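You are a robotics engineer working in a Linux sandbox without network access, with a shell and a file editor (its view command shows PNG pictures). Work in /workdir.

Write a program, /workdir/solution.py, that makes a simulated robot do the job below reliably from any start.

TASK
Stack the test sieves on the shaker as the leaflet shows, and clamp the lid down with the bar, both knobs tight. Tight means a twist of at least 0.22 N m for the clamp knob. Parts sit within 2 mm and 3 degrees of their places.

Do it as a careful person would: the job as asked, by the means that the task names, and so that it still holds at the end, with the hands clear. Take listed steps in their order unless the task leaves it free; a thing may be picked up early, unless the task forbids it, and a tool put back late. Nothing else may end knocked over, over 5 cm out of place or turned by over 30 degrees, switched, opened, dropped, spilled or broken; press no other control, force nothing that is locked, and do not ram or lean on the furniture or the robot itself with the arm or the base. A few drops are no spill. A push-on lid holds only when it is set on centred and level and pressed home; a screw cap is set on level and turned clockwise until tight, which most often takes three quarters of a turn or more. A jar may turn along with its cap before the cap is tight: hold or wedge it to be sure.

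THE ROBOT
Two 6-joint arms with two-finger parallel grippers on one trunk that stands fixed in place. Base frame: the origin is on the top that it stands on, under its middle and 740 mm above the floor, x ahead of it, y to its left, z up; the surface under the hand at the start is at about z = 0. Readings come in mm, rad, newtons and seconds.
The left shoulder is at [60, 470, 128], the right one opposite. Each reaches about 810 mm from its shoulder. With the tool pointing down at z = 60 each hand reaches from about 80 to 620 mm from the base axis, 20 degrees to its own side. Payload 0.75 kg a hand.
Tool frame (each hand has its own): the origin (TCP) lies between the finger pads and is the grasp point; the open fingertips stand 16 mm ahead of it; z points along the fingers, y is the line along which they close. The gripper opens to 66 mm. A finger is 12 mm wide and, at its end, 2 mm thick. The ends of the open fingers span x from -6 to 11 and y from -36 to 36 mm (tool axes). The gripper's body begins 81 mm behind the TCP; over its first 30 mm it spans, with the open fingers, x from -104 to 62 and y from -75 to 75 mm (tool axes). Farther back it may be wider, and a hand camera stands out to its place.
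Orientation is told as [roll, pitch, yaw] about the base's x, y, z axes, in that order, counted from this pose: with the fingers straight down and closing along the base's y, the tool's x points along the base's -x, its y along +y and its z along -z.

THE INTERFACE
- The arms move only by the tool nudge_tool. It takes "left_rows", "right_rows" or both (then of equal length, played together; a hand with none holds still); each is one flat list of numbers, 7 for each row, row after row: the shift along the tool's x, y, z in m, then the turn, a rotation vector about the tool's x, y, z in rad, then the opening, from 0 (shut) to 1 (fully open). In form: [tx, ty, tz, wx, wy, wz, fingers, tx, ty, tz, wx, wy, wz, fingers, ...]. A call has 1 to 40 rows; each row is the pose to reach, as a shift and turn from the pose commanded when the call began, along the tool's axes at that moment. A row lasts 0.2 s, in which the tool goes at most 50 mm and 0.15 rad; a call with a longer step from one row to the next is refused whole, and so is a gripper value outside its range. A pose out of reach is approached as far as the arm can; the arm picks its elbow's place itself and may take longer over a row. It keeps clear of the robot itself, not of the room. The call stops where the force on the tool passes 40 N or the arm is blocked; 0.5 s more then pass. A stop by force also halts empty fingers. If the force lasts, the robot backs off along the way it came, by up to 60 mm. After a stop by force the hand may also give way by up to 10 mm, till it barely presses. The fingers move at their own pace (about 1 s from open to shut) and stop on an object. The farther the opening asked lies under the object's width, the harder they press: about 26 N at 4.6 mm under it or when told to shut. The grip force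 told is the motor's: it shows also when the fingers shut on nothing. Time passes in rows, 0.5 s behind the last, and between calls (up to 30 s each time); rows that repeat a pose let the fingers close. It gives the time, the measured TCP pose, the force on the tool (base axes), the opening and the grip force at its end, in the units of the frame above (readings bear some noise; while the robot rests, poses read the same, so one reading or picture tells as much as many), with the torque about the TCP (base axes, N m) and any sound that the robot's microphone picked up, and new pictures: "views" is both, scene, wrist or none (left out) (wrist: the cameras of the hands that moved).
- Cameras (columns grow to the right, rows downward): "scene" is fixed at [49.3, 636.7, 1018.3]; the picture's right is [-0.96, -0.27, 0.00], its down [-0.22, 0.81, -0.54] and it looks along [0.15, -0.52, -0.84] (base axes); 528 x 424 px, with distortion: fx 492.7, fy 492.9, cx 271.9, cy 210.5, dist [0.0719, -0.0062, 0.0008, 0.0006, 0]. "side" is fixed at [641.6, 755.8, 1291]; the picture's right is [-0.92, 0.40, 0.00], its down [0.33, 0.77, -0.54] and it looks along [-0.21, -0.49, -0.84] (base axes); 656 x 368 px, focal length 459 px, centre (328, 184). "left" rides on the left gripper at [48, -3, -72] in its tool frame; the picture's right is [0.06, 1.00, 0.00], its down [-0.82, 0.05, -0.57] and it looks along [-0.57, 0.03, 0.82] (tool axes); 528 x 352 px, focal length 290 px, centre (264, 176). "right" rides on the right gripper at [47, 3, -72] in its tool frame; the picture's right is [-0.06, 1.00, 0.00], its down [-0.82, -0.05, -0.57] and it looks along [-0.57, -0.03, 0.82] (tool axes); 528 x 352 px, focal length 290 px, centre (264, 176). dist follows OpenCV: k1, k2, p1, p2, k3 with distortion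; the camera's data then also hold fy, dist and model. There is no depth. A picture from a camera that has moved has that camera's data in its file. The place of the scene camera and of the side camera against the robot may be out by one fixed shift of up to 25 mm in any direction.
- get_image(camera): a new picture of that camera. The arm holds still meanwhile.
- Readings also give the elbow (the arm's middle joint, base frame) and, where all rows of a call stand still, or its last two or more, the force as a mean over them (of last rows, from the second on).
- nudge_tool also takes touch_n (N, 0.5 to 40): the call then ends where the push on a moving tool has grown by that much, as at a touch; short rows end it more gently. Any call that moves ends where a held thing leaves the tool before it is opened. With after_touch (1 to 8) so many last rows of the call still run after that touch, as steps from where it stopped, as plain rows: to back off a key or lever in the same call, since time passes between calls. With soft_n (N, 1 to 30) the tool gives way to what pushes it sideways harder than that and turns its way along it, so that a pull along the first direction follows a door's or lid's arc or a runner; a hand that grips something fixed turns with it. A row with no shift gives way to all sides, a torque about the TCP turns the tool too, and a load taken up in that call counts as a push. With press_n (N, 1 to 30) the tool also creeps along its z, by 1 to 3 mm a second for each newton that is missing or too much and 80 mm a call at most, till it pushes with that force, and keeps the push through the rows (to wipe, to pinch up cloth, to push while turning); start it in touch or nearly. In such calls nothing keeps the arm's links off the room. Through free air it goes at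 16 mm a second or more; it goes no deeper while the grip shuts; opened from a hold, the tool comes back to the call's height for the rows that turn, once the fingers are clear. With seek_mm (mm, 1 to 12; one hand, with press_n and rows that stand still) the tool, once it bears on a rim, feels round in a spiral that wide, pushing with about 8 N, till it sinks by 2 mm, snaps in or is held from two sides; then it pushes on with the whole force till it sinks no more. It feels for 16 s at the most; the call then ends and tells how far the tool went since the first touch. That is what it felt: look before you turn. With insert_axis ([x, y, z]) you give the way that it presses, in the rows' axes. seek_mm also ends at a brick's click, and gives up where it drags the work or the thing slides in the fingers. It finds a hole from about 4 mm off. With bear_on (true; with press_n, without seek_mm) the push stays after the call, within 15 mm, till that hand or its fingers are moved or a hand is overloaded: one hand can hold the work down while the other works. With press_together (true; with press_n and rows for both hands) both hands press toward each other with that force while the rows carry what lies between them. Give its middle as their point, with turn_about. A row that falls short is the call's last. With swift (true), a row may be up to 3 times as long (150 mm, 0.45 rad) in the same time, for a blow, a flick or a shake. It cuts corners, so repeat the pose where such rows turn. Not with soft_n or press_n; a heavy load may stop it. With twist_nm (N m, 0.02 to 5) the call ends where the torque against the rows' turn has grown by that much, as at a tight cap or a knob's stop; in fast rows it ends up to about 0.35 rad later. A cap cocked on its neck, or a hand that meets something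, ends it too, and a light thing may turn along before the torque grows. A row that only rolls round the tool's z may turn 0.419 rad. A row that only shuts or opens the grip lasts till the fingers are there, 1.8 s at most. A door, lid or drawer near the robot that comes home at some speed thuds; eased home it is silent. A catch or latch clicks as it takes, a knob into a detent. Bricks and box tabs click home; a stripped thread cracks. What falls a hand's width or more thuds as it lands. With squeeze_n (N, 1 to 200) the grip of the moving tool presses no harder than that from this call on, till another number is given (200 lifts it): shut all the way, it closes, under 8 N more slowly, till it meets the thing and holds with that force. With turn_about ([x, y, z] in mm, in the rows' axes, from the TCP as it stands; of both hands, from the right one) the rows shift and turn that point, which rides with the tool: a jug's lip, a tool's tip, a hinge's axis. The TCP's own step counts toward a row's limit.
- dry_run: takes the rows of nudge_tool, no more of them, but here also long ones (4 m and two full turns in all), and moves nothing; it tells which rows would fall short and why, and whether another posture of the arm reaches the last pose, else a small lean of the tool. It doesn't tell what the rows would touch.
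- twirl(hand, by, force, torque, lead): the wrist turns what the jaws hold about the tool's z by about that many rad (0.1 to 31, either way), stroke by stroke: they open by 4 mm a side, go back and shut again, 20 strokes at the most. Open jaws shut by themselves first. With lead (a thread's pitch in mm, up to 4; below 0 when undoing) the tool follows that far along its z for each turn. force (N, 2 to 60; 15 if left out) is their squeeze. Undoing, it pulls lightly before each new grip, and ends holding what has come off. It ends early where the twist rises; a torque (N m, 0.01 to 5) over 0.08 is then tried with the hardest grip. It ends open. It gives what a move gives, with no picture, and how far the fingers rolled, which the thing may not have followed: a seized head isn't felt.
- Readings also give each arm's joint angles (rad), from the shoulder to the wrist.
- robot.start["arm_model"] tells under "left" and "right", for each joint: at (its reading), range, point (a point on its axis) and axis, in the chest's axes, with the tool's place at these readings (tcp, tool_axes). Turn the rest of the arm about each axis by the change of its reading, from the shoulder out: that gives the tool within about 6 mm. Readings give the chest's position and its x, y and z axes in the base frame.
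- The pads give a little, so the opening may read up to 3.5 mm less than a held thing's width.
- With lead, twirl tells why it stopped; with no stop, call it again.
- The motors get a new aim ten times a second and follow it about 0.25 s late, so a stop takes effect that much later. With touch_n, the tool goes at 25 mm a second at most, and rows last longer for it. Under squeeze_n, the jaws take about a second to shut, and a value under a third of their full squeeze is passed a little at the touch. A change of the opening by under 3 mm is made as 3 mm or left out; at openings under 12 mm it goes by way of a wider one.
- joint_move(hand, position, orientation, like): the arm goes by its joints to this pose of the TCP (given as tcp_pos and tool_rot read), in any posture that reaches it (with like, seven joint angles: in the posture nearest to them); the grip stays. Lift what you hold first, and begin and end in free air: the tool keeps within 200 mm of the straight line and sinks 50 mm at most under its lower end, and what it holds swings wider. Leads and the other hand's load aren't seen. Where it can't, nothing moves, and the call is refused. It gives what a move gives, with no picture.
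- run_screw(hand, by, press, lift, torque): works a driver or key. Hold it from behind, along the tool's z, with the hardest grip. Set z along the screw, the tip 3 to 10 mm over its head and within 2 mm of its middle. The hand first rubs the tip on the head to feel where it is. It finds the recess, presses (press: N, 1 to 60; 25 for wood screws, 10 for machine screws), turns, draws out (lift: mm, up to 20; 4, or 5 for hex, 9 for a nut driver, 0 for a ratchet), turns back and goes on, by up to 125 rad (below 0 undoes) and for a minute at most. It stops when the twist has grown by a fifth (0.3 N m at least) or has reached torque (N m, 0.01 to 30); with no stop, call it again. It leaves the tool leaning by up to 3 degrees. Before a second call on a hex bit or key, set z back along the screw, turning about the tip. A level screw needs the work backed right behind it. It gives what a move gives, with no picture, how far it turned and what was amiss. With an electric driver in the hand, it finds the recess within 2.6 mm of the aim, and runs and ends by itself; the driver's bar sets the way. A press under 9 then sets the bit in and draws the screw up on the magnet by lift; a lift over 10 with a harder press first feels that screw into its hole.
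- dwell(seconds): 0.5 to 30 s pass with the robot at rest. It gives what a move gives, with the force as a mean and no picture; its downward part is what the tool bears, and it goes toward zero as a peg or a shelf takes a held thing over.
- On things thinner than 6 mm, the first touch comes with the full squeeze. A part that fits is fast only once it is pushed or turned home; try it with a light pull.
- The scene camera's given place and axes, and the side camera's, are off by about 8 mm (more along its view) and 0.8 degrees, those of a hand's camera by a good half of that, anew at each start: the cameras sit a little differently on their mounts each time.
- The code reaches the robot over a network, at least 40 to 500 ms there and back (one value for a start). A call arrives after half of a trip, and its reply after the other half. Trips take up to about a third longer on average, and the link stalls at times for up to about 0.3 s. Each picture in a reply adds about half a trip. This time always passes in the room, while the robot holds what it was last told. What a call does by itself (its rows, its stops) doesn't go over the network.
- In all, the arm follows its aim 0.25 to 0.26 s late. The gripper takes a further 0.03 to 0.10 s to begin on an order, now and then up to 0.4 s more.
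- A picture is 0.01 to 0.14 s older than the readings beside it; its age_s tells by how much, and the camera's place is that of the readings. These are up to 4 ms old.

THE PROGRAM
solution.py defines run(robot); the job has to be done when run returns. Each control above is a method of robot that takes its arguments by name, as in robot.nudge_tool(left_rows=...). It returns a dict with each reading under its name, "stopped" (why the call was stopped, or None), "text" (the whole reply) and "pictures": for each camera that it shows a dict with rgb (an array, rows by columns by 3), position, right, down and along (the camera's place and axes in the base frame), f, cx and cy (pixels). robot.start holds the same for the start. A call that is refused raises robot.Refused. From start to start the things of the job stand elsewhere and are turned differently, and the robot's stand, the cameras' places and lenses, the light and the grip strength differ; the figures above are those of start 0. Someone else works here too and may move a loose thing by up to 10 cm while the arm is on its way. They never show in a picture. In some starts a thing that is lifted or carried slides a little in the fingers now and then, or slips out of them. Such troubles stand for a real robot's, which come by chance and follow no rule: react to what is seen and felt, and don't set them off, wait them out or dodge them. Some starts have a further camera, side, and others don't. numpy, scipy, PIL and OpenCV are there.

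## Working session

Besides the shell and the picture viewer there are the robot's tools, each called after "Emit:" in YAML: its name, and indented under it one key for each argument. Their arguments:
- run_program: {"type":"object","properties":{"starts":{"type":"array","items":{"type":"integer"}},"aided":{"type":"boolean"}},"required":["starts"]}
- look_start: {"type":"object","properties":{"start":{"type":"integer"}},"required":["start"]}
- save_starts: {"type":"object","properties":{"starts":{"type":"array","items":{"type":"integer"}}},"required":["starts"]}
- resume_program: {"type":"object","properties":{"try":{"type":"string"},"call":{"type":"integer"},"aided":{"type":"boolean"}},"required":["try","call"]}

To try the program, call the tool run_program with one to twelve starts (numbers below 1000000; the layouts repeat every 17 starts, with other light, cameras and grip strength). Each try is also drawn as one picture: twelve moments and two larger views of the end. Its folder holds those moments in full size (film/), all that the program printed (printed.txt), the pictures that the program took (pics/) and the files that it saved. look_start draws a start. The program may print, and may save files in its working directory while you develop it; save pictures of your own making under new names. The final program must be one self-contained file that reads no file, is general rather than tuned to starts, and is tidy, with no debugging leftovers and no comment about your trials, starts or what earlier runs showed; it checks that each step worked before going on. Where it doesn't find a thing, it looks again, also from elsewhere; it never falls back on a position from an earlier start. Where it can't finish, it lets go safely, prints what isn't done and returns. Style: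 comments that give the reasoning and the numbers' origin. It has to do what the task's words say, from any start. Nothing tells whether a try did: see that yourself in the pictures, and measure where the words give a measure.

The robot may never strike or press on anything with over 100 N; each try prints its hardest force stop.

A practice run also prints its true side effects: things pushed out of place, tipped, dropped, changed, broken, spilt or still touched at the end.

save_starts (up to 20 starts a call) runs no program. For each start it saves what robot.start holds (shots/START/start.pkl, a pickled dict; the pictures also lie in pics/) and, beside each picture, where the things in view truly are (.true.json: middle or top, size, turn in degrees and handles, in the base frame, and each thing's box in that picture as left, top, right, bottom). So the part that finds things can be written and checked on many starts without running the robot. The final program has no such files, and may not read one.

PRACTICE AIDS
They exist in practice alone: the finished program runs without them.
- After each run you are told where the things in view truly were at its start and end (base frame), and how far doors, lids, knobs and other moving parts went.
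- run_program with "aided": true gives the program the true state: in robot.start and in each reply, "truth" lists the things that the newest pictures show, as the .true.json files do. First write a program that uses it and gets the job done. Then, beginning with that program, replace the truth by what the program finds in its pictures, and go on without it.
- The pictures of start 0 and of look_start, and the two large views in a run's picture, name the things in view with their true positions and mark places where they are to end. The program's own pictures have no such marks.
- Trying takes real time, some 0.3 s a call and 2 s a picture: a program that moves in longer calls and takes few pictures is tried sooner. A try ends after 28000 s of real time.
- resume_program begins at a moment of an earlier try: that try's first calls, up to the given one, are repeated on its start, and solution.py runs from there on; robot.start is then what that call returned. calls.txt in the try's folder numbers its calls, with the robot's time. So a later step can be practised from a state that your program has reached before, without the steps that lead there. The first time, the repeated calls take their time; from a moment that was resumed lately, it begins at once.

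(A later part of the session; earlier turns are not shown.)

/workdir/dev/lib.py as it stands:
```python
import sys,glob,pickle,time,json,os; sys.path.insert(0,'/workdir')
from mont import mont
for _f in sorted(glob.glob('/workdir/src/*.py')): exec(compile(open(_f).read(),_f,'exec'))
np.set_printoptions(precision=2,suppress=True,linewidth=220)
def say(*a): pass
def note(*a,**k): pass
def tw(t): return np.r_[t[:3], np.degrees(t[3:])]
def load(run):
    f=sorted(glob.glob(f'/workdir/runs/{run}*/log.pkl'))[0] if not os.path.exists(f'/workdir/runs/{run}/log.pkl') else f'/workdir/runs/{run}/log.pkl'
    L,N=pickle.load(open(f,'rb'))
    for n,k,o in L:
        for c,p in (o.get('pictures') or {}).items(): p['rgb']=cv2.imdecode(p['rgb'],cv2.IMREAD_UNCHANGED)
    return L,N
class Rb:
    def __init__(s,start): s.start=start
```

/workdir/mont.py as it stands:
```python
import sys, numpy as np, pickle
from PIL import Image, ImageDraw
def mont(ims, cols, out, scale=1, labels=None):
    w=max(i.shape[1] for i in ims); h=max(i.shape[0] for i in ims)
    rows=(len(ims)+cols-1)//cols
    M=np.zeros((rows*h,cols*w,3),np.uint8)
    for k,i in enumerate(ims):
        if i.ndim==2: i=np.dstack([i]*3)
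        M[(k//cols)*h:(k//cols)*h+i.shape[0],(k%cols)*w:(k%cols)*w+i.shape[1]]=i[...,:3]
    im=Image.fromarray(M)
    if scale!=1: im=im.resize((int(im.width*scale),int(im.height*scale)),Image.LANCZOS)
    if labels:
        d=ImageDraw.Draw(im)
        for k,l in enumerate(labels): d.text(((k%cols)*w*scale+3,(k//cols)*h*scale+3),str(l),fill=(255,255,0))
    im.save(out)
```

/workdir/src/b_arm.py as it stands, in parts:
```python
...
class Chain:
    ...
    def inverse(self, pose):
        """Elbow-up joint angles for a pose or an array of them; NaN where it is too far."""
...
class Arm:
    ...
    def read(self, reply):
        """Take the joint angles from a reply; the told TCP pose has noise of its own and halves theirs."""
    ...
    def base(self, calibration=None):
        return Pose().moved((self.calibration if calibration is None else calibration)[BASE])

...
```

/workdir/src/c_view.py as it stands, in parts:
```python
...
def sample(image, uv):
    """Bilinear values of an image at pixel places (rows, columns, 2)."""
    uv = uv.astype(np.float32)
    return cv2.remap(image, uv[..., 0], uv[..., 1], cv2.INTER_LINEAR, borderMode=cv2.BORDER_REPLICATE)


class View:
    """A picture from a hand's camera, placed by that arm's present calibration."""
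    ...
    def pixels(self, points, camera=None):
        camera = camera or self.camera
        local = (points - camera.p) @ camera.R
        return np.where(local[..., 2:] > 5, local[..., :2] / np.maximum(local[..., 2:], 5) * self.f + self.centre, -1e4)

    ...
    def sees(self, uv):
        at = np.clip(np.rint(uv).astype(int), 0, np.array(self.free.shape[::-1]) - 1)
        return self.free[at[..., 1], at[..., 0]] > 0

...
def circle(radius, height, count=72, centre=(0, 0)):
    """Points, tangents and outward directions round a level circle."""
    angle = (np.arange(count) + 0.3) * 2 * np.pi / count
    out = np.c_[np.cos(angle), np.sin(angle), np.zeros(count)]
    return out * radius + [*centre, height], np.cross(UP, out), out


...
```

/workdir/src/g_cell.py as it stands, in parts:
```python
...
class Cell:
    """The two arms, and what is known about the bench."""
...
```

View /workdir/tmp/a.png

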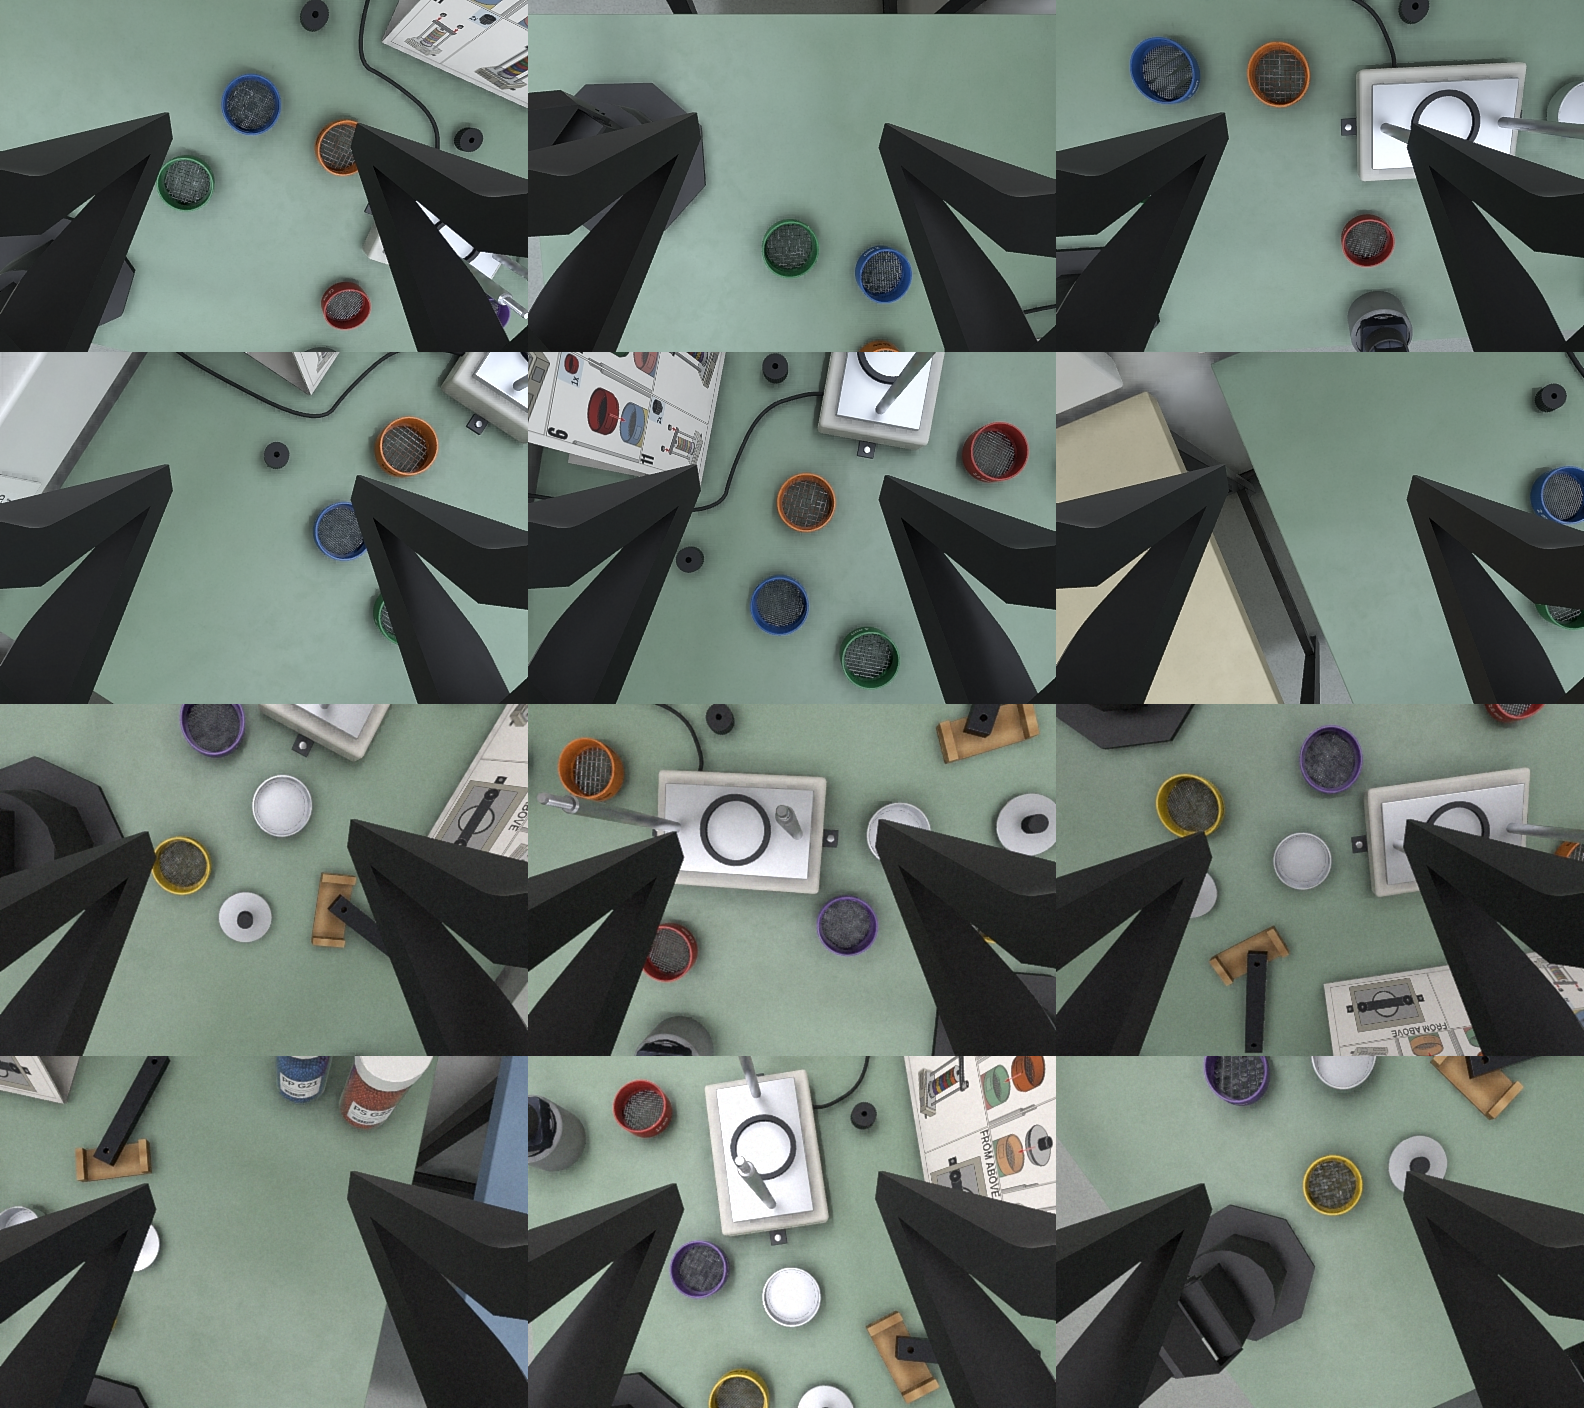

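Emit:
run_program:
  starts: [1,2,3,5,6,7,8,9,10,11,13,16]
  aided: true

```text
start 1: the program ran to its end; ended at 194 s after 63 calls; force stops 0; side effects: none; picture: runs/012_start1/film.png
truly, at the start (base frame, mm): sieve pan middle [364.0, -228.0, 14.0], turned 112.0 degrees; test sieve middle [133.0, 39.0, 14.0], turned -24.0 degrees; test sieve middle [188.0, -386.0, 14.0], turned 77.0 degrees; test sieve middle [336.0, 156.0, 14.0], turned -78.0 degrees; test sieve middle [225.0, -200.0, 14.0], turned 28.0 degrees; test sieve middle [137.0, 248.0, 14.0], turned -87.0 degrees; test sieve middle [497.0, 276.0, 14.0], turned 157.0 degrees; sieve lid middle [349.0, -358.0, 13.0], turned 102.0 degrees; clamp bar middle [511.0, -361.0, 6.0], turned -179.0 degrees; clamp knob middle [346.0, 322.0, 10.0], turned -22.0 degrees; clamp knob middle [266.0, 324.0, 10.0], turned 86.0 degrees; bar rest middle [463.0, -280.0, 7.0], turned -90.0 degrees
truly, at the end (base frame, mm): sieve pan middle [364.0, -228.0, 14.0], turned 112.0 degrees; test sieve middle [133.0, 39.0, 14.0], turned -24.0 degrees; test sieve middle [188.0, -386.0, 14.0], turned 77.0 degrees; test sieve middle [336.0, 156.0, 14.0], turned -78.0 degrees; test sieve middle [225.0, -200.0, 14.0], turned 28.0 degrees; test sieve middle [137.0, 248.0, 14.0], turned -87.0 degrees; test sieve middle [497.0, 276.0, 14.0], turned 157.0 degrees; sieve lid middle [349.0, -358.0, 13.0], turned 102.0 degrees; clamp bar middle [511.0, -361.0, 6.0], turned -179.0 degrees; clamp knob middle [346.0, 322.0, 10.0], turned -22.0 degrees; clamp knob middle [266.0, 324.0, 10.0], turned 86.0 degrees; bar rest middle [463.0, -280.0, 7.0], turned -90.0 degrees

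start 2: the program ran to its end; ended at 221 s after 67 calls; force stops 0; side effects: none; picture: runs/012_start2/film.png
truly, at the start (base frame, mm): sieve pan middle [449.0, 21.0, 14.0], turned 161.0 degrees; test sieve middle [302.0, 280.0, 14.0], turned 101.0 degrees; test sieve middle [180.0, -358.0, 14.0], turned -108.0 degrees; test sieve middle [458.0, 208.0, 14.0], turned 101.0 degrees; test sieve middle [152.0, -218.0, 14.0], turned -154.0 degrees; test sieve middle [195.0, 87.0, 14.0], turned 102.0 degrees; test sieve middle [104.0, 293.0, 14.0], turned -173.0 degrees; sieve lid middle [120.0, -30.0, 13.0], turned -156.0 degrees; clamp bar middle [344.0, -368.0, 6.0], turned -72.0 degrees; clamp knob middle [211.0, 391.0, 10.0], turned 74.0 degrees; clamp knob middle [420.0, 433.0, 10.0], turned -52.0 degrees; bar rest middle [463.0, -230.0, 7.0], turned -90.0 degrees; leaflet middle [645.0, -76.0, 133.0], turned -83.0 degrees
truly, at the end (base frame, mm): sieve pan middle [449.0, 21.0, 14.0], turned 161.0 degrees; test sieve middle [302.0, 280.0, 14.0], turned 101.0 degrees; test sieve middle [180.0, -358.0, 14.0], turned -108.0 degrees; test sieve middle [458.0, 208.0, 14.0], turned 101.0 degrees; test sieve middle [152.0, -218.0, 14.0], turned -154.0 degrees; test sieve middle [195.0, 87.0, 14.0], turned 102.0 degrees; test sieve middle [104.0, 293.0, 14.0], turned -173.0 degrees; sieve lid middle [120.0, -30.0, 13.0], turned -156.0 degrees; clamp bar middle [344.0, -368.0, 6.0], turned -72.0 degrees; clamp knob middle [211.0, 391.0, 10.0], turned 74.0 degrees; clamp knob middle [420.0, 433.0, 10.0], turned -52.0 degrees; bar rest middle [463.0, -230.0, 7.0], turned -90.0 degrees; sealed pellet jar middle [658.0, -540.0, 63.0],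 turned -85.0 degrees

start 3: the program ran to its end; ended at 227 s after 67 calls; force stops 0; side effects: none; picture: runs/012_start3/film.png
truly, at the start (base frame, mm): sieve pan middle [363.0, -58.0, 14.0], turned 179.0 degrees; test sieve middle [105.0, 158.0, 14.0], turned 76.0 degrees; test sieve middle [165.0, 38.0, 14.0], turned 121.0 degrees; test sieve middle [572.0, 511.0, 14.0], turned -66.0 degrees; test sieve middle [168.0, -248.0, 14.0], turned 142.0 degrees; test sieve middle [336.0, 530.0, 14.0], turned -56.0 degrees; test sieve middle [383.0, 332.0, 14.0], turned 1.0 degrees; sieve lid middle [289.0, -177.0, 13.0], turned 7.0 degrees; clamp bar middle [473.0, -171.0, 20.0], turned -91.0 degrees; clamp knob middle [217.0, 400.0, 10.0], turned -13.0 degrees; clamp knob middle [279.0, 305.0, 10.0], turned -73.0 degrees; bar rest middle [473.0, -171.0, 7.0], turned -91.0 degrees; leaflet middle [666.0, 137.0, 133.0], turned -88.0 degrees
truly, at the end (base frame, mm): sieve pan middle [363.0, -58.0, 14.0], turned 179.0 degrees; test sieve middle [105.0, 158.0, 14.0], turned 76.0 degrees; test sieve middle [165.0, 38.0, 14.0], turned 121.0 degrees; test sieve middle [572.0, 511.0, 14.0], turned -66.0 degrees; test sieve middle [168.0, -248.0, 14.0], turned 142.0 degrees; test sieve middle [336.0, 530.0, 14.0], turned -56.0 degrees; test sieve middle [383.0, 332.0, 14.0], turned 1.0 degrees; sieve lid middle [289.0, -177.0, 13.0], turned 7.0 degrees; clamp bar middle [473.0, -171.0, 20.0], turned -91.0 degrees; clamp knob middle [217.0, 400.0, 10.0], turned -13.0 degrees; clamp knob middle [279.0, 305.0, 10.0], turned -73.0 degrees; sealed pellet jar middle [638.0, -540.0, 63.0], turned -84.0 degrees; sealed pellet jar middle [658.0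, -440.0, 63.0], turned -85.0 degrees

start 5: the program ran to its end; ended at 171 s after 61 calls; force stops 0; side effects: none; picture: runs/012_start5/film.png
truly, at the start (base frame, mm): sieve pan middle [300.0, -192.0, 14.0], turned 175.0 degrees; test sieve middle [516.0, 377.0, 14.0], turned -177.0 degrees; test sieve middle [217.0, -325.0, 14.0], turned -49.0 degrees; test sieve middle [406.0, 437.0, 14.0], turned 100.0 degrees; test sieve middle [178.0, -172.0, 14.0], turned 138.0 degrees; test sieve middle [132.0, 322.0, 14.0], turned -166.0 degrees; test sieve middle [178.0, 5.0, 14.0], turned 59.0 degrees; sieve lid middle [369.0, -381.0, 13.0], turned 50.0 degrees; clamp bar middle [483.0, -35.0, 6.0], turned 102.0 degrees; clamp knob middle [448.0, 266.0, 10.0], turned -166.0 degrees; clamp knob middle [251.0, 406.0, 10.0], turned -25.0 degrees; bar rest middle [463.0, -230.0, 7.0], turned -90.0 degrees; leaflet middle [645.0, -64.0, 133.0], turned -88.0 degrees
truly, at the end (base frame, mm): sieve pan middle [300.0, -192.0, 14.0], turned 175.0 degrees; test sieve middle [516.0, 377.0, 14.0], turned -177.0 degrees; test sieve middle [217.0, -325.0, 14.0], turned -49.0 degrees; test sieve middle [406.0, 437.0, 14.0], turned 100.0 degrees; test sieve middle [178.0, -172.0, 14.0], turned 138.0 degrees; test sieve middle [132.0, 322.0, 14.0], turned -166.0 degrees; test sieve middle [178.0, 5.0, 14.0], turned 59.0 degrees; sieve lid middle [369.0, -381.0, 13.0], turned 50.0 degrees; clamp bar middle [483.0, -35.0, 6.0], turned 102.0 degrees; clamp knob middle [448.0, 266.0, 10.0], turned -166.0 degrees; clamp knob middle [251.0, 406.0, 10.0], turned -25.0 degrees; bar rest middle [463.0, -230.0, 7.0], turned -90.0 degrees; sealed pellet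 jar middle [658.0, -540.0, 63.0], turned -85.0 degrees

start 6: the program ran to its end; ended at 199 s after 66 calls; force stops 0; side effects: none; picture: runs/012_start6/film.png
truly, at the start (base frame, mm): sieve pan middle [326.0, -92.0, 14.0], turned -7.0 degrees; test sieve middle [121.0, 187.0, 14.0], turned -135.0 degrees; test sieve middle [283.0, -346.0, 14.0], turned -19.0 degrees; test sieve middle [469.0, 453.0, 14.0], turned -65.0 degrees; test sieve middle [190.0, -34.0, 14.0], turned 72.0 degrees; test sieve middle [268.0, 366.0, 14.0], turned 76.0 degrees; test sieve middle [482.0, 36.0, 14.0], turned -11.0 degrees; sieve lid middle [319.0, -211.0, 13.0], turned -81.0 degrees; clamp bar middle [519.0, -221.0, 9.0], turned -42.0 degrees; clamp knob middle [457.0, 554.0, 10.0], turned 4.0 degrees; clamp knob middle [169.0, 318.0, 10.0], turned 83.0 degrees; bar rest middle [478.0, -172.0, 7.0], turned -99.0 degrees
truly, at the end (base frame, mm): sieve pan middle [326.0, -92.0, 14.0], turned -7.0 degrees; test sieve middle [121.0, 187.0, 14.0], turned -135.0 degrees; test sieve middle [283.0, -346.0, 14.0], turned -19.0 degrees; test sieve middle [469.0, 453.0, 14.0], turned -65.0 degrees; test sieve middle [190.0, -34.0, 14.0], turned 72.0 degrees; test sieve middle [268.0, 366.0, 14.0], turned 76.0 degrees; test sieve middle [482.0, 36.0, 14.0], turned -11.0 degrees; sieve lid middle [319.0, -211.0, 13.0], turned -81.0 degrees; clamp bar middle [519.0, -221.0, 9.0], turned -42.0 degrees; clamp knob middle [457.0, 554.0, 10.0], turned 4.0 degrees; clamp knob middle [169.0, 318.0, 10.0], turned 83.0 degrees; sealed pellet jar middle [638.0, -540.0, 63.0], turned -84.0 degrees; sealed pellet jar middle [658.0, -440.0, 63.0], turned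 -85.0 degrees

start 7: the program ran to its end; ended at 189 s after 66 calls; force stops 0; side effects: none; picture: runs/012_start7/film.png
truly, at the start (base frame, mm): sieve pan middle [145.0, 49.0, 14.0], turned -13.0 degrees; test sieve middle [159.0, 223.0, 14.0], turned 103.0 degrees; test sieve middle [127.0, -159.0, 14.0], turned 76.0 degrees; test sieve middle [394.0, 426.0, 14.0], turned -19.0 degrees; test sieve middle [323.0, -135.0, 14.0], turned 6.0 degrees; test sieve middle [239.0, 446.0, 14.0], turned 114.0 degrees; test sieve middle [451.0, 280.0, 14.0], turned -85.0 degrees; sieve lid middle [424.0, -288.0, 13.0], turned 5.0 degrees; clamp bar middle [575.0, -222.0, 6.0], turned 63.0 degrees; clamp knob middle [467.0, 77.0, 10.0], turned 53.0 degrees; clamp knob middle [339.0, 302.0, 10.0], turned -7.0 degrees; bar rest middle [463.0, -130.0, 7.0], turned -90.0 degrees; leaflet middle [644.0, 151.0, 133.0], turned -84.0 degrees
truly, at the end (base frame, mm): sieve pan middle [145.0, 49.0, 14.0], turned -13.0 degrees; test sieve middle [159.0, 223.0, 14.0], turned 103.0 degrees; test sieve middle [127.0, -159.0, 14.0], turned 76.0 degrees; test sieve middle [394.0, 426.0, 14.0], turned -19.0 degrees; test sieve middle [323.0, -135.0, 14.0], turned 6.0 degrees; test sieve middle [239.0, 446.0, 14.0], turned 114.0 degrees; test sieve middle [451.0, 280.0, 14.0], turned -85.0 degrees; sieve lid middle [424.0, -288.0, 13.0], turned 5.0 degrees; clamp bar middle [575.0, -222.0, 6.0], turned 63.0 degrees; clamp knob middle [467.0, 77.0, 10.0], turned 53.0 degrees; clamp knob middle [339.0, 302.0, 10.0], turned -7.0 degrees; sealed pellet jar middle [638.0, -540.0, 63.0], turned -84.0 degrees; sealed pellet jar middle [658.0, -440.0,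 63.0], turned -85.0 degrees

start 8: the program ran to its end; ended at 188 s after 64 calls; force stops 0; side effects: none; picture: runs/012_start8/film.png
truly, at the start (base frame, mm): sieve pan middle [234.0, -182.0, 14.0], turned -1.0 degrees; test sieve middle [68.0, 146.0, 14.0], turned -173.0 degrees; test sieve middle [185.0, -295.0, 14.0], turned -156.0 degrees; test sieve middle [395.0, 206.0, 14.0], turned 3.0 degrees; test sieve middle [110.0, -132.0, 14.0], turned -85.0 degrees; test sieve middle [205.0, 387.0, 14.0], turned -62.0 degrees; test sieve middle [202.0, 153.0, 14.0], turned -4.0 degrees; sieve lid middle [230.0, -415.0, 13.0], turned -10.0 degrees; clamp bar middle [408.0, -216.0, 15.0], turned -95.0 degrees; clamp knob middle [405.0, -57.0, 10.0], turned 40.0 degrees; clamp knob middle [309.0, 239.0, 10.0], turned 85.0 degrees; bar rest middle [417.0, -330.0, 7.0], turned -93.0 degrees; leaflet middle [592.0, -99.0, 133.0], turned -93.0 degrees
truly, at the end (base frame, mm): sieve pan middle [234.0, -182.0, 14.0], turned -1.0 degrees; test sieve middle [68.0, 146.0, 14.0], turned -173.0 degrees; test sieve middle [185.0, -295.0, 14.0], turned -156.0 degrees; test sieve middle [395.0, 206.0, 14.0], turned 3.0 degrees; test sieve middle [110.0, -132.0, 14.0], turned -85.0 degrees; test sieve middle [205.0, 387.0, 14.0], turned -62.0 degrees; test sieve middle [202.0, 153.0, 14.0], turned -4.0 degrees; sieve lid middle [230.0, -415.0, 13.0], turned -10.0 degrees; clamp bar middle [408.0, -216.0, 15.0], turned -95.0 degrees; clamp knob middle [405.0, -57.0, 10.0], turned 40.0 degrees; clamp knob middle [309.0, 239.0, 10.0], turned 85.0 degrees; bar rest middle [417.0, -330.0, 7.0], turned -93.0 degrees; sealed pellet jar middle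 [608.0, -590.0, 63.0], turned -85.0 degrees; sealed pellet jar middle [588.0, -690.0, 63.0], turned -84.0 degrees

start 9: the program ran to its end; ended at 201 s after 66 calls; force stops 0; side effects: none; picture: runs/012_start9/film.png
truly, at the start (base frame, mm): sieve pan middle [111.0, -131.0, 14.0], turned 160.0 degrees; test sieve middle [444.0, 339.0, 14.0], turned -88.0 degrees; test sieve middle [249.0, -114.0, 14.0], turned -22.0 degrees; test sieve middle [372.0, 461.0, 14.0], turned 77.0 degrees; test sieve middle [291.0, -238.0, 14.0], turned 160.0 degrees; test sieve middle [224.0, 482.0, 14.0], turned 20.0 degrees; test sieve middle [164.0, 75.0, 14.0], turned 18.0 degrees; sieve lid middle [577.0, -166.0, 13.0], turned 94.0 degrees; clamp bar middle [442.0, -286.0, 14.0], turned 87.0 degrees; clamp knob middle [504.0, 481.0, 10.0], turned -145.0 degrees; clamp knob middle [445.0, 127.0, 10.0], turned 116.0 degrees; bar rest middle [452.0, -168.0, 7.0], turned -96.0 degrees
truly, at the end (base frame, mm): sieve pan middle [111.0, -131.0, 14.0], turned 160.0 degrees; test sieve middle [444.0, 339.0, 14.0], turned -88.0 degrees; test sieve middle [249.0, -114.0, 14.0], turned -22.0 degrees; test sieve middle [372.0, 461.0, 14.0], turned 77.0 degrees; test sieve middle [291.0, -238.0, 14.0], turned 160.0 degrees; test sieve middle [224.0, 482.0, 14.0], turned 20.0 degrees; test sieve middle [164.0, 75.0, 14.0], turned 18.0 degrees; sieve lid middle [577.0, -166.0, 13.0], turned 94.0 degrees; clamp bar middle [442.0, -286.0, 14.0], turned 87.0 degrees; clamp knob middle [504.0, 481.0, 10.0], turned -145.0 degrees; clamp knob middle [445.0, 127.0, 10.0], turned 116.0 degrees; sealed pellet jar middle [638.0, -540.0, 63.0], turned -84.0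 degrees; sealed pellet jar middle [658.0, -440.0, 63.0], turned -85.0 degrees

start 10: the program ran to its end; ended at 168 s after 59 calls; force stops 0; side effects: none; picture: runs/012_start10/film.png
truly, at the start (base frame, mm): sieve pan middle [308.0, -83.0, 14.0], turned 84.0 degrees; test sieve middle [164.0, 41.0, 14.0], turned 145.0 degrees; test sieve middle [89.0, -103.0, 14.0], turned 103.0 degrees; test sieve middle [346.0, 356.0, 14.0], turned -179.0 degrees; test sieve middle [228.0, -219.0, 14.0], turned -83.0 degrees; test sieve middle [331.0, 494.0, 14.0], turned 118.0 degrees; test sieve middle [129.0, 304.0, 14.0], turned 11.0 degrees; sieve lid middle [421.0, -308.0, 13.0], turned 157.0 degrees; clamp bar middle [392.0, -167.0, 15.0], turned -4.0 degrees; clamp knob middle [424.0, 273.0, 10.0], turned 135.0 degrees; clamp knob middle [46.0, 293.0, 10.0], turned 91.0 degrees; bar rest middle [465.0, -117.0, 7.0], turned -92.0 degrees; leaflet middle [608.0, 65.0, 133.0], turned -91.0 degrees
truly, at the end (base frame, mm): sieve pan middle [308.0, -83.0, 14.0], turned 84.0 degrees; test sieve middle [164.0, 41.0, 14.0], turned 145.0 degrees; test sieve middle [89.0, -103.0, 14.0], turned 103.0 degrees; test sieve middle [346.0, 356.0, 14.0], turned -179.0 degrees; test sieve middle [228.0, -219.0, 14.0], turned -83.0 degrees; test sieve middle [331.0, 494.0, 14.0], turned 118.0 degrees; test sieve middle [129.0, 304.0, 14.0], turned 11.0 degrees; sieve lid middle [421.0, -308.0, 13.0], turned 157.0 degrees; clamp bar middle [392.0, -167.0, 15.0], turned -4.0 degrees; clamp knob middle [424.0, 273.0, 10.0], turned 135.0 degrees; clamp knob middle [46.0, 293.0, 10.0], turned 91.0 degrees; sealed pellet jar middle [638.0, -540.0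, 63.0], turned -84.0 degrees; sealed pellet jar middle [658.0, -440.0, 63.0], turned -85.0 degrees

start 11: the program ran to its end; ended at 193 s after 61 calls; force stops 0; side effects: none; picture: runs/012_start11/film.png
truly, at the start (base frame, mm): sieve pan middle [87.0, 139.0, 14.0], turned -158.0 degrees; test sieve middle [160.0, 295.0, 14.0], turned -93.0 degrees; test sieve middle [208.0, -214.0, 14.0], turned -110.0 degrees; test sieve middle [457.0, 518.0, 14.0], turned 122.0 degrees; test sieve middle [222.0, -80.0, 14.0], turned 150.0 degrees; test sieve middle [305.0, 574.0, 14.0], turned -146.0 degrees; test sieve middle [316.0, 319.0, 14.0], turned -80.0 degrees; sieve lid middle [321.0, -214.0, 13.0], turned -85.0 degrees; clamp bar middle [320.0, -337.0, 6.0], turned -24.0 degrees; clamp knob middle [413.0, -4.0, 10.0], turned -143.0 degrees; clamp knob middle [201.0, 409.0, 10.0], turned -128.0 degrees; sealed pellet jar middle [588.0, -540.0, 63.0], turned -84.0 degrees; leaflet middle [611.0, 102.0, 133.0], turned -88.0 degrees; sealed pellet jar middle [608.0, -440.0, 63.0], turned -85.0 degrees
truly, at the end (base frame, mm): sieve pan middle [87.0, 139.0, 14.0], turned -158.0 degrees; test sieve middle [160.0, 295.0, 14.0], turned -93.0 degrees; test sieve middle [208.0, -214.0, 14.0], turned -110.0 degrees; test sieve middle [457.0, 518.0, 14.0], turned 122.0 degrees; test sieve middle [222.0, -80.0, 14.0], turned 150.0 degrees; test sieve middle [305.0, 574.0, 14.0], turned -146.0 degrees; test sieve middle [316.0, 319.0, 14.0], turned -80.0 degrees; sieve lid middle [321.0, -214.0, 13.0], turned -85.0 degrees; clamp bar middle [320.0, -337.0, 6.0], turned -24.0 degrees; clamp knob middle [413.0, -4.0, 10.0], turned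 -143.0 degrees; clamp knob middle [201.0, 409.0, 10.0], turned -128.0 degrees; sealed pellet jar middle [588.0, -540.0, 63.0], turned -84.0 degrees; sealed pellet jar middle [608.0, -440.0, 63.0], turned -85.0 degrees

start 13: the program ran to its end; ended at 210 s after 66 calls; force stops 0; side effects: none; picture: runs/012_start13/film.png
truly, at the start (base frame, mm): sieve pan middle [369.0, -99.0, 14.0], turned -85.0 degrees; test sieve middle [185.0, 220.0, 14.0], turned 98.0 degrees; test sieve middle [118.0, -231.0, 14.0], turned -38.0 degrees; test sieve middle [347.0, 420.0, 14.0], turned -78.0 degrees; test sieve middle [259.0, -128.0, 14.0], turned 76.0 degrees; test sieve middle [244.0, 557.0, 14.0], turned -61.0 degrees; test sieve middle [302.0, 288.0, 14.0], turned -96.0 degrees; sieve lid middle [180.0, 21.0, 13.0], turned -107.0 degrees; clamp bar middle [396.0, -304.0, 6.0], turned -133.0 degrees; clamp knob middle [168.0, 131.0, 10.0], turned 25.0 degrees; clamp knob middle [209.0, 372.0, 10.0], turned 81.0 degrees; bar rest middle [463.0, -130.0, 7.0], turned -90.0 degrees; leaflet middle [643.0, 103.0, 133.0], turned -88.0 degrees
truly, at the end (base frame, mm): sieve pan middle [369.0, -99.0, 14.0], turned -85.0 degrees; test sieve middle [185.0, 220.0, 14.0], turned 98.0 degrees; test sieve middle [118.0, -231.0, 14.0], turned -38.0 degrees; test sieve middle [347.0, 420.0, 14.0], turned -78.0 degrees; test sieve middle [259.0, -128.0, 14.0], turned 76.0 degrees; test sieve middle [244.0, 557.0, 14.0], turned -61.0 degrees; test sieve middle [302.0, 288.0, 14.0], turned -96.0 degrees; sieve lid middle [180.0, 21.0, 13.0], turned -107.0 degrees; clamp bar middle [396.0, -304.0, 6.0], turned -133.0 degrees; clamp knob middle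 [168.0, 131.0, 10.0], turned 25.0 degrees; clamp knob middle [209.0, 372.0, 10.0], turned 81.0 degrees; sealed pellet jar middle [638.0, -540.0, 63.0], turned -84.0 degrees; sealed pellet jar middle [658.0, -440.0, 63.0], turned -85.0 degrees

start 16: the program ran to its end; ended at 191 s after 66 calls; force stops 0; side effects: none; picture: runs/012_start16/film.png
truly, at the start (base frame, mm): sieve pan middle [274.0, -148.0, 14.0], turned 155.0 degrees; test sieve middle [314.0, 337.0, 14.0], turned -115.0 degrees; test sieve middle [131.0, 137.0, 14.0], turned 43.0 degrees; test sieve middle [408.0, 485.0, 14.0], turned 5.0 degrees; test sieve middle [494.0, 117.0, 14.0], turned -95.0 degrees; test sieve middle [232.0, 513.0, 14.0], turned -10.0 degrees; test sieve middle [453.0, 249.0, 14.0], turned -114.0 degrees; sieve lid middle [331.0, -296.0, 13.0], turned -46.0 degrees; clamp bar middle [485.0, -211.0, 16.0], turned -96.0 degrees; clamp knob middle [428.0, 395.0, 10.0], turned 10.0 degrees; clamp knob middle [531.0, 426.0, 10.0], turned -115.0 degrees; sealed pellet jar middle [638.0, -540.0, 63.0], turned -84.0 degrees; sealed pellet jar middle [658.0, -440.0, 63.0], turned -85.0 degrees
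truly, at the end (base frame, mm): sieve pan middle [274.0, -148.0, 14.0], turned 155.0 degrees; test sieve middle [314.0, 337.0, 14.0], turned -115.0 degrees; test sieve middle [131.0, 137.0, 14.0], turned 43.0 degrees; test sieve middle [408.0, 485.0, 14.0], turned 5.0 degrees; test sieve middle [494.0, 117.0, 14.0], turned -95.0 degrees; test sieve middle [232.0, 513.0, 14.0], turned -10.0 degrees; test sieve middle [453.0, 249.0, 14.0], turned -114.0 degrees; sieve lid middle [331.0, -296.0, 13.0], turned -46.0 degrees; clamp bar middle [485.0, -211.0, 16.0], turned -96.0 degrees; clamp knob middle [428.0, 395.0, 10.0], turned 10.0 degrees; clamp knob middle [531.0, 426.0, 10.0], turned -115.0 degrees; sealed pellet jar middle [638.0, -540.0, 63.0], turned -84.0 degrees; sealed pellet jar middle [658.0, -440.0, 63.0], turned -85.0 degrees
```

```bash
cd /workdir && grep -h "Traceback" runs/012*/say.txt; python3 -c "
import pickle,cv2
from mont import mont
L=pickle.load(open('runs/004_start0/log.pkl','rb'))
ims=[];lab=[]
for n,k,o in L[1:]:
    for h in ('left','right'):
        if h in o.get('pictures',{}): ims.append(o['pictures'][h]['rgb']);lab.append(n+h)
s=[12,17,18,19,20,21,22,10]
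mont([ims[i][:230,110:420][::-1,::-1] for i in s],3,'tmp/a.png',1.7,[lab[i] for i in s])
"
```

```text
(no output)
```

View /workdir/tmp/a.png

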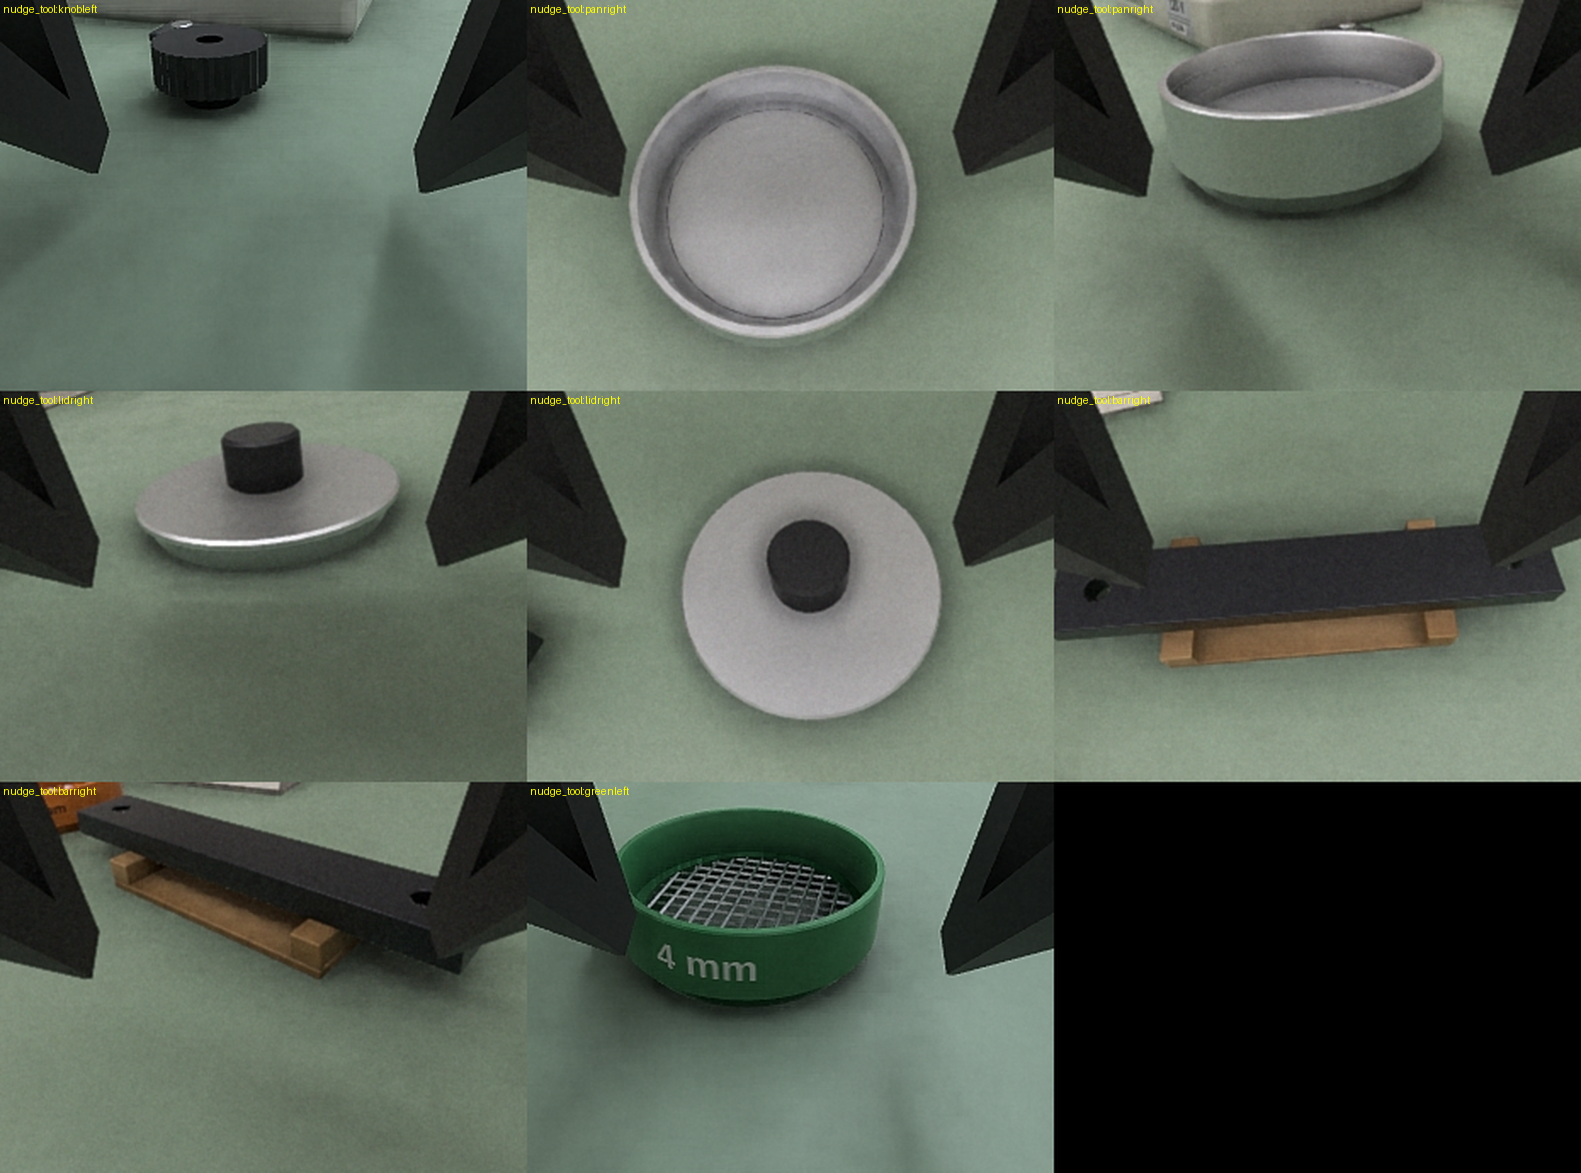

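```bash
cd /workdir && cat >> dev/lib.py <<'EOF'
NAMES=['pan','purple','yellow','blue','red','green','orange','lid','bar','knob','knob']
def dataset(run):
    """cell with final calibrations, all views, truth in shaker frame (approx)"""
    L,N=load(run); c=Cell(Rb(L[0][2])); views=[]; truth={}
    for a in c.arms:
        a.calibration=[k['c'] for t,i,k in N if t=='cal' and k['name']==a.name][-1]; a.sightings=[0]*5
    for i,(n,k,o) in enumerate(L):
        if 'left_tcp_pos' in o:
            for a in c.arms: a.read(o)
        for a in c.arms:
            if i and a.name in o.get('pictures',{}):
                v=View(a,o['pictures'][a.name]); v.rgb=o['pictures'][a.name]['rgb']; v.i=i; v.survey=any(t=='survey' and j==i for t,j,_ in N); views.append(v)
        T=o.get('truth') or []
        if len(T)>=len(truth.get('all',[])): truth['all']=T
        for t in T:
            if t['name'] in('leaflet','bar rest'): truth[t['name']]=t
    mid=-(c.arms[0].base().inverse().p+c.arms[1].base().inverse().p)/2
    truth['shift']=mid*[1,1,0]
    return c,views,truth
RUNS=sorted([os.path.basename(p) for p in glob.glob('/workdir/runs/01[12]_*')],key=lambda s:int(s.split('start')[1]))
EOF
python3 - <<'EOF'
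exec(open('dev/lib.py').read())
col={n:[] for n in NAMES}
for run in RUNS:
    c,V,T=dataset(run); s=run+' '+str(T['shift'].round(0))
    for a in c.arms:
        vs=[v for v in V if v.arm is a]
        B=[]
        for v in vs:
            px=v.image[v.free>0]; g=px[(px[:,1]>1.08*px[:,0])&(px[:,1]>1.05*px[:,2])]
            B.append(np.median(g,0))
        B=np.array(B); b=np.median(B,0); s+=' %s g%d-%d'%(b.round(),B[:,1].min(),B[:,1].max())
        for t,n in zip(T['all'],NAMES[:7]):
            for v in vs:
                if not v.survey: continue
                best=None
                for dx in np.arange(-20,21,2.):
                  for dy in np.arange(-14,15,2.):
                    uv=v.pixels(circle(39,25,36)[0]+np.r_[t['centre'][:2],0]+T['shift']+[dx,dy,0])
                    if not v.sees(uv).all(): best=None; break
                    p=sample(v.image,uv[None])[0]/b; m=np.median(p,0); d=np.linalg.norm(p-1,axis=1).mean() if n=='pan' else (p.max(1)-p.min(1)).mean()
                    if best is None or d>best[0]: best=(d,m)
                  if best is None: break
                if best: col[n].append(best[1]); break
    print(s)
for n in NAMES[:7]:
    x=np.array(col[n])*[135,165,135]; ch=x/x.sum(1,keepdims=True); print(n,len(x),np.median(x,0),ch.mean(0),ch.std(0))
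EOF
```

```text
011_start0 [-330.  -27.    0.] [130. 151. 136.] g141-175 [134. 147. 129.] g138-159
012_start1 [-322.   33.   -0.] [152. 165. 139.] g152-181 [78. 93. 75.] g75-147
012_start2 [-329.  -20.    0.] [124. 136. 114.] g128-140 [139. 159. 141.] g141-173
numpy/_core/fromnumeric.py:3860: RuntimeWarning: Mean of empty slice.
  return _methods._mean(a, axis=axis, dtype=dtype,
numpy/_core/_methods.py:136: RuntimeWarning: invalid value encountered in divide
  ret = um.true_divide(
Traceback (most recent call last):
  File "<stdin>", line 11, in <module>
ValueError: cannot convert float NaN to integer
```

```bash
cd /workdir && python3 - <<'EOF'
exec(open('dev/lib.py').read())
col={n:[] for n in NAMES}; tiles=[]
for run in RUNS:
    c,V,T=dataset(run); s=run+' '+str(T['shift'].round(0))
    for a in c.arms:
        vs=[v for v in V if v.arm is a and v.survey]
        B=np.array([np.median(v.image[v.free>0],0) for v in vs]); b=np.median(B,0); s+=' %s %s g%d-%d'%(b.round(),(b/b[1]).round(2),B[:,1].min(),B[:,1].max())
        tiles.append(cv2.resize(vs[0].rgb,None,fx=.5,fy=.5,interpolation=cv2.INTER_AREA))
        for t,n in zip(T['all'],NAMES[:7]):
            for v in vs:
                g=np.stack(np.meshgrid(np.arange(-20,21,2.),np.arange(-14,15,2.),[0.]),-1).reshape(-1,1,3)
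                uv=v.pixels(circle(39,25,36)[0]+np.r_[t['centre'][:2],0]+T['shift']+g)
                if not v.sees(uv).all(): continue
                p=sample(v.image,uv)/b; d=np.linalg.norm(p-1,axis=2).mean(1) if n=='pan' else (p.max(2)-p.min(2)).mean(1)
                col[n].append(np.median(p[d.argmax()],0)); break
    print(s)
for n in NAMES[:7]:
    x=np.array(col[n])*[135,160,135]; ch=x/x.sum(1,keepdims=True); print(n,len(x),np.median(x,0),ch.mean(0),ch.std(0))
mont(tiles,6,'tmp/a.png')
EOF
```

```text
011_start0 [-330.  -27.    0.] [132. 153. 138.] [0.86 1.   0.9 ] g148-169 [132. 145. 126.] [0.91 1.   0.87] g136-157
012_start1 [-322.   33.   -0.] [161. 173. 149.] [0.93 1.   0.86] g154-177 [149. 156. 131.] [0.96 1.   0.84] g152-178
012_start2 [-329.  -20.    0.] [130. 140. 120.] [0.93 1.   0.86] g135-150 [145. 164. 145.] [0.88 1.   0.88] g151-170
012_start3 [-326. -125.    0.] [138. 147. 129.] [0.94 1.   0.88] g144-157 [147. 144. 130.] [1.02 1.   0.9 ] g139-148
011_start4 [-331.   74.   -0.] [128. 149. 138.] [0.86 1.   0.92] g140-158 [135. 152. 137.] [0.89 1.   0.9 ] g132-167
012_start5 [-333.  -18.   -0.] [179. 197. 179.] [0.91 1.   0.91] g192-207 [177. 186. 168.] [0.95 1.   0.9 ] g180-195
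012_start6 [-322. -117.    0.] [138. 147. 125.] [0.94 1.   0.85] g137-156 [133. 139. 114.] [0.96 1.   0.82] g127-148
012_start7 [-325. -118.   -0.] [115. 125. 110.] [0.92 1.   0.88] g120-139 [132. 150. 133.] [0.88 1.   0.88] g141-157
012_start8 [-277.   36.    0.] [146. 158. 133.] [0.92 1.   0.84] g147-169 [134. 149. 127.] [0.9  1.   0.85] g136-163
012_start9 [-329. -111.    0.] [133. 149. 131.] [0.89 1.   0.88] g135-155 [146. 154. 130.] [0.95 1.   0.85] g137-158
012_start10 [-326. -121.    0.] [138. 158. 144.] [0.88 1.   0.91] g154-168 [141. 159. 145.] [0.89 1.   0.91] g148-166
012_start11 [-277. -118.    0.] [126. 139. 122.] [0.91 1.   0.88] g136-144 [108. 121. 103.] [0.89 1.   0.85] g117-133
012_start13 [-331. -119.    0.] [136. 164. 153.] [0.83 1.   0.94] g147-180 [126. 146. 135.] [0.86 1.   0.93] g131-158
012_start16 [-331. -114.   -0.] [120. 133. 115.] [0.9  1.   0.87] g125-149 [108. 125. 109.] [0.86 1.   0.87] g121-136
pan 16 [180.37 196.27 188.61] [0.32 0.36 0.33] [0.   0.01 0.01]
purple 15 [106.38  98.93 131.3 ] [0.32 0.29 0.4 ] [0.   0.01 0.01]
yellow 16 [175.35 164.52  77.12] [0.42 0.4  0.18] [0.01 0.01 0.02]
blue 15 [ 60.24  90.98 124.26] [0.22 0.33 0.46] [0.02 0.01 0.02]
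red 16 [142.33  87.62  77.45] [0.47 0.28 0.25] [0.03 0.01 0.01]
green 14 [ 76.53 124.2   88.59] [0.26 0.44 0.3 ] [0.01 0.02 0.01]
orange 16 [164.02 109.67  59.44] [0.48 0.33 0.19] [0.02 0.   0.02]
```

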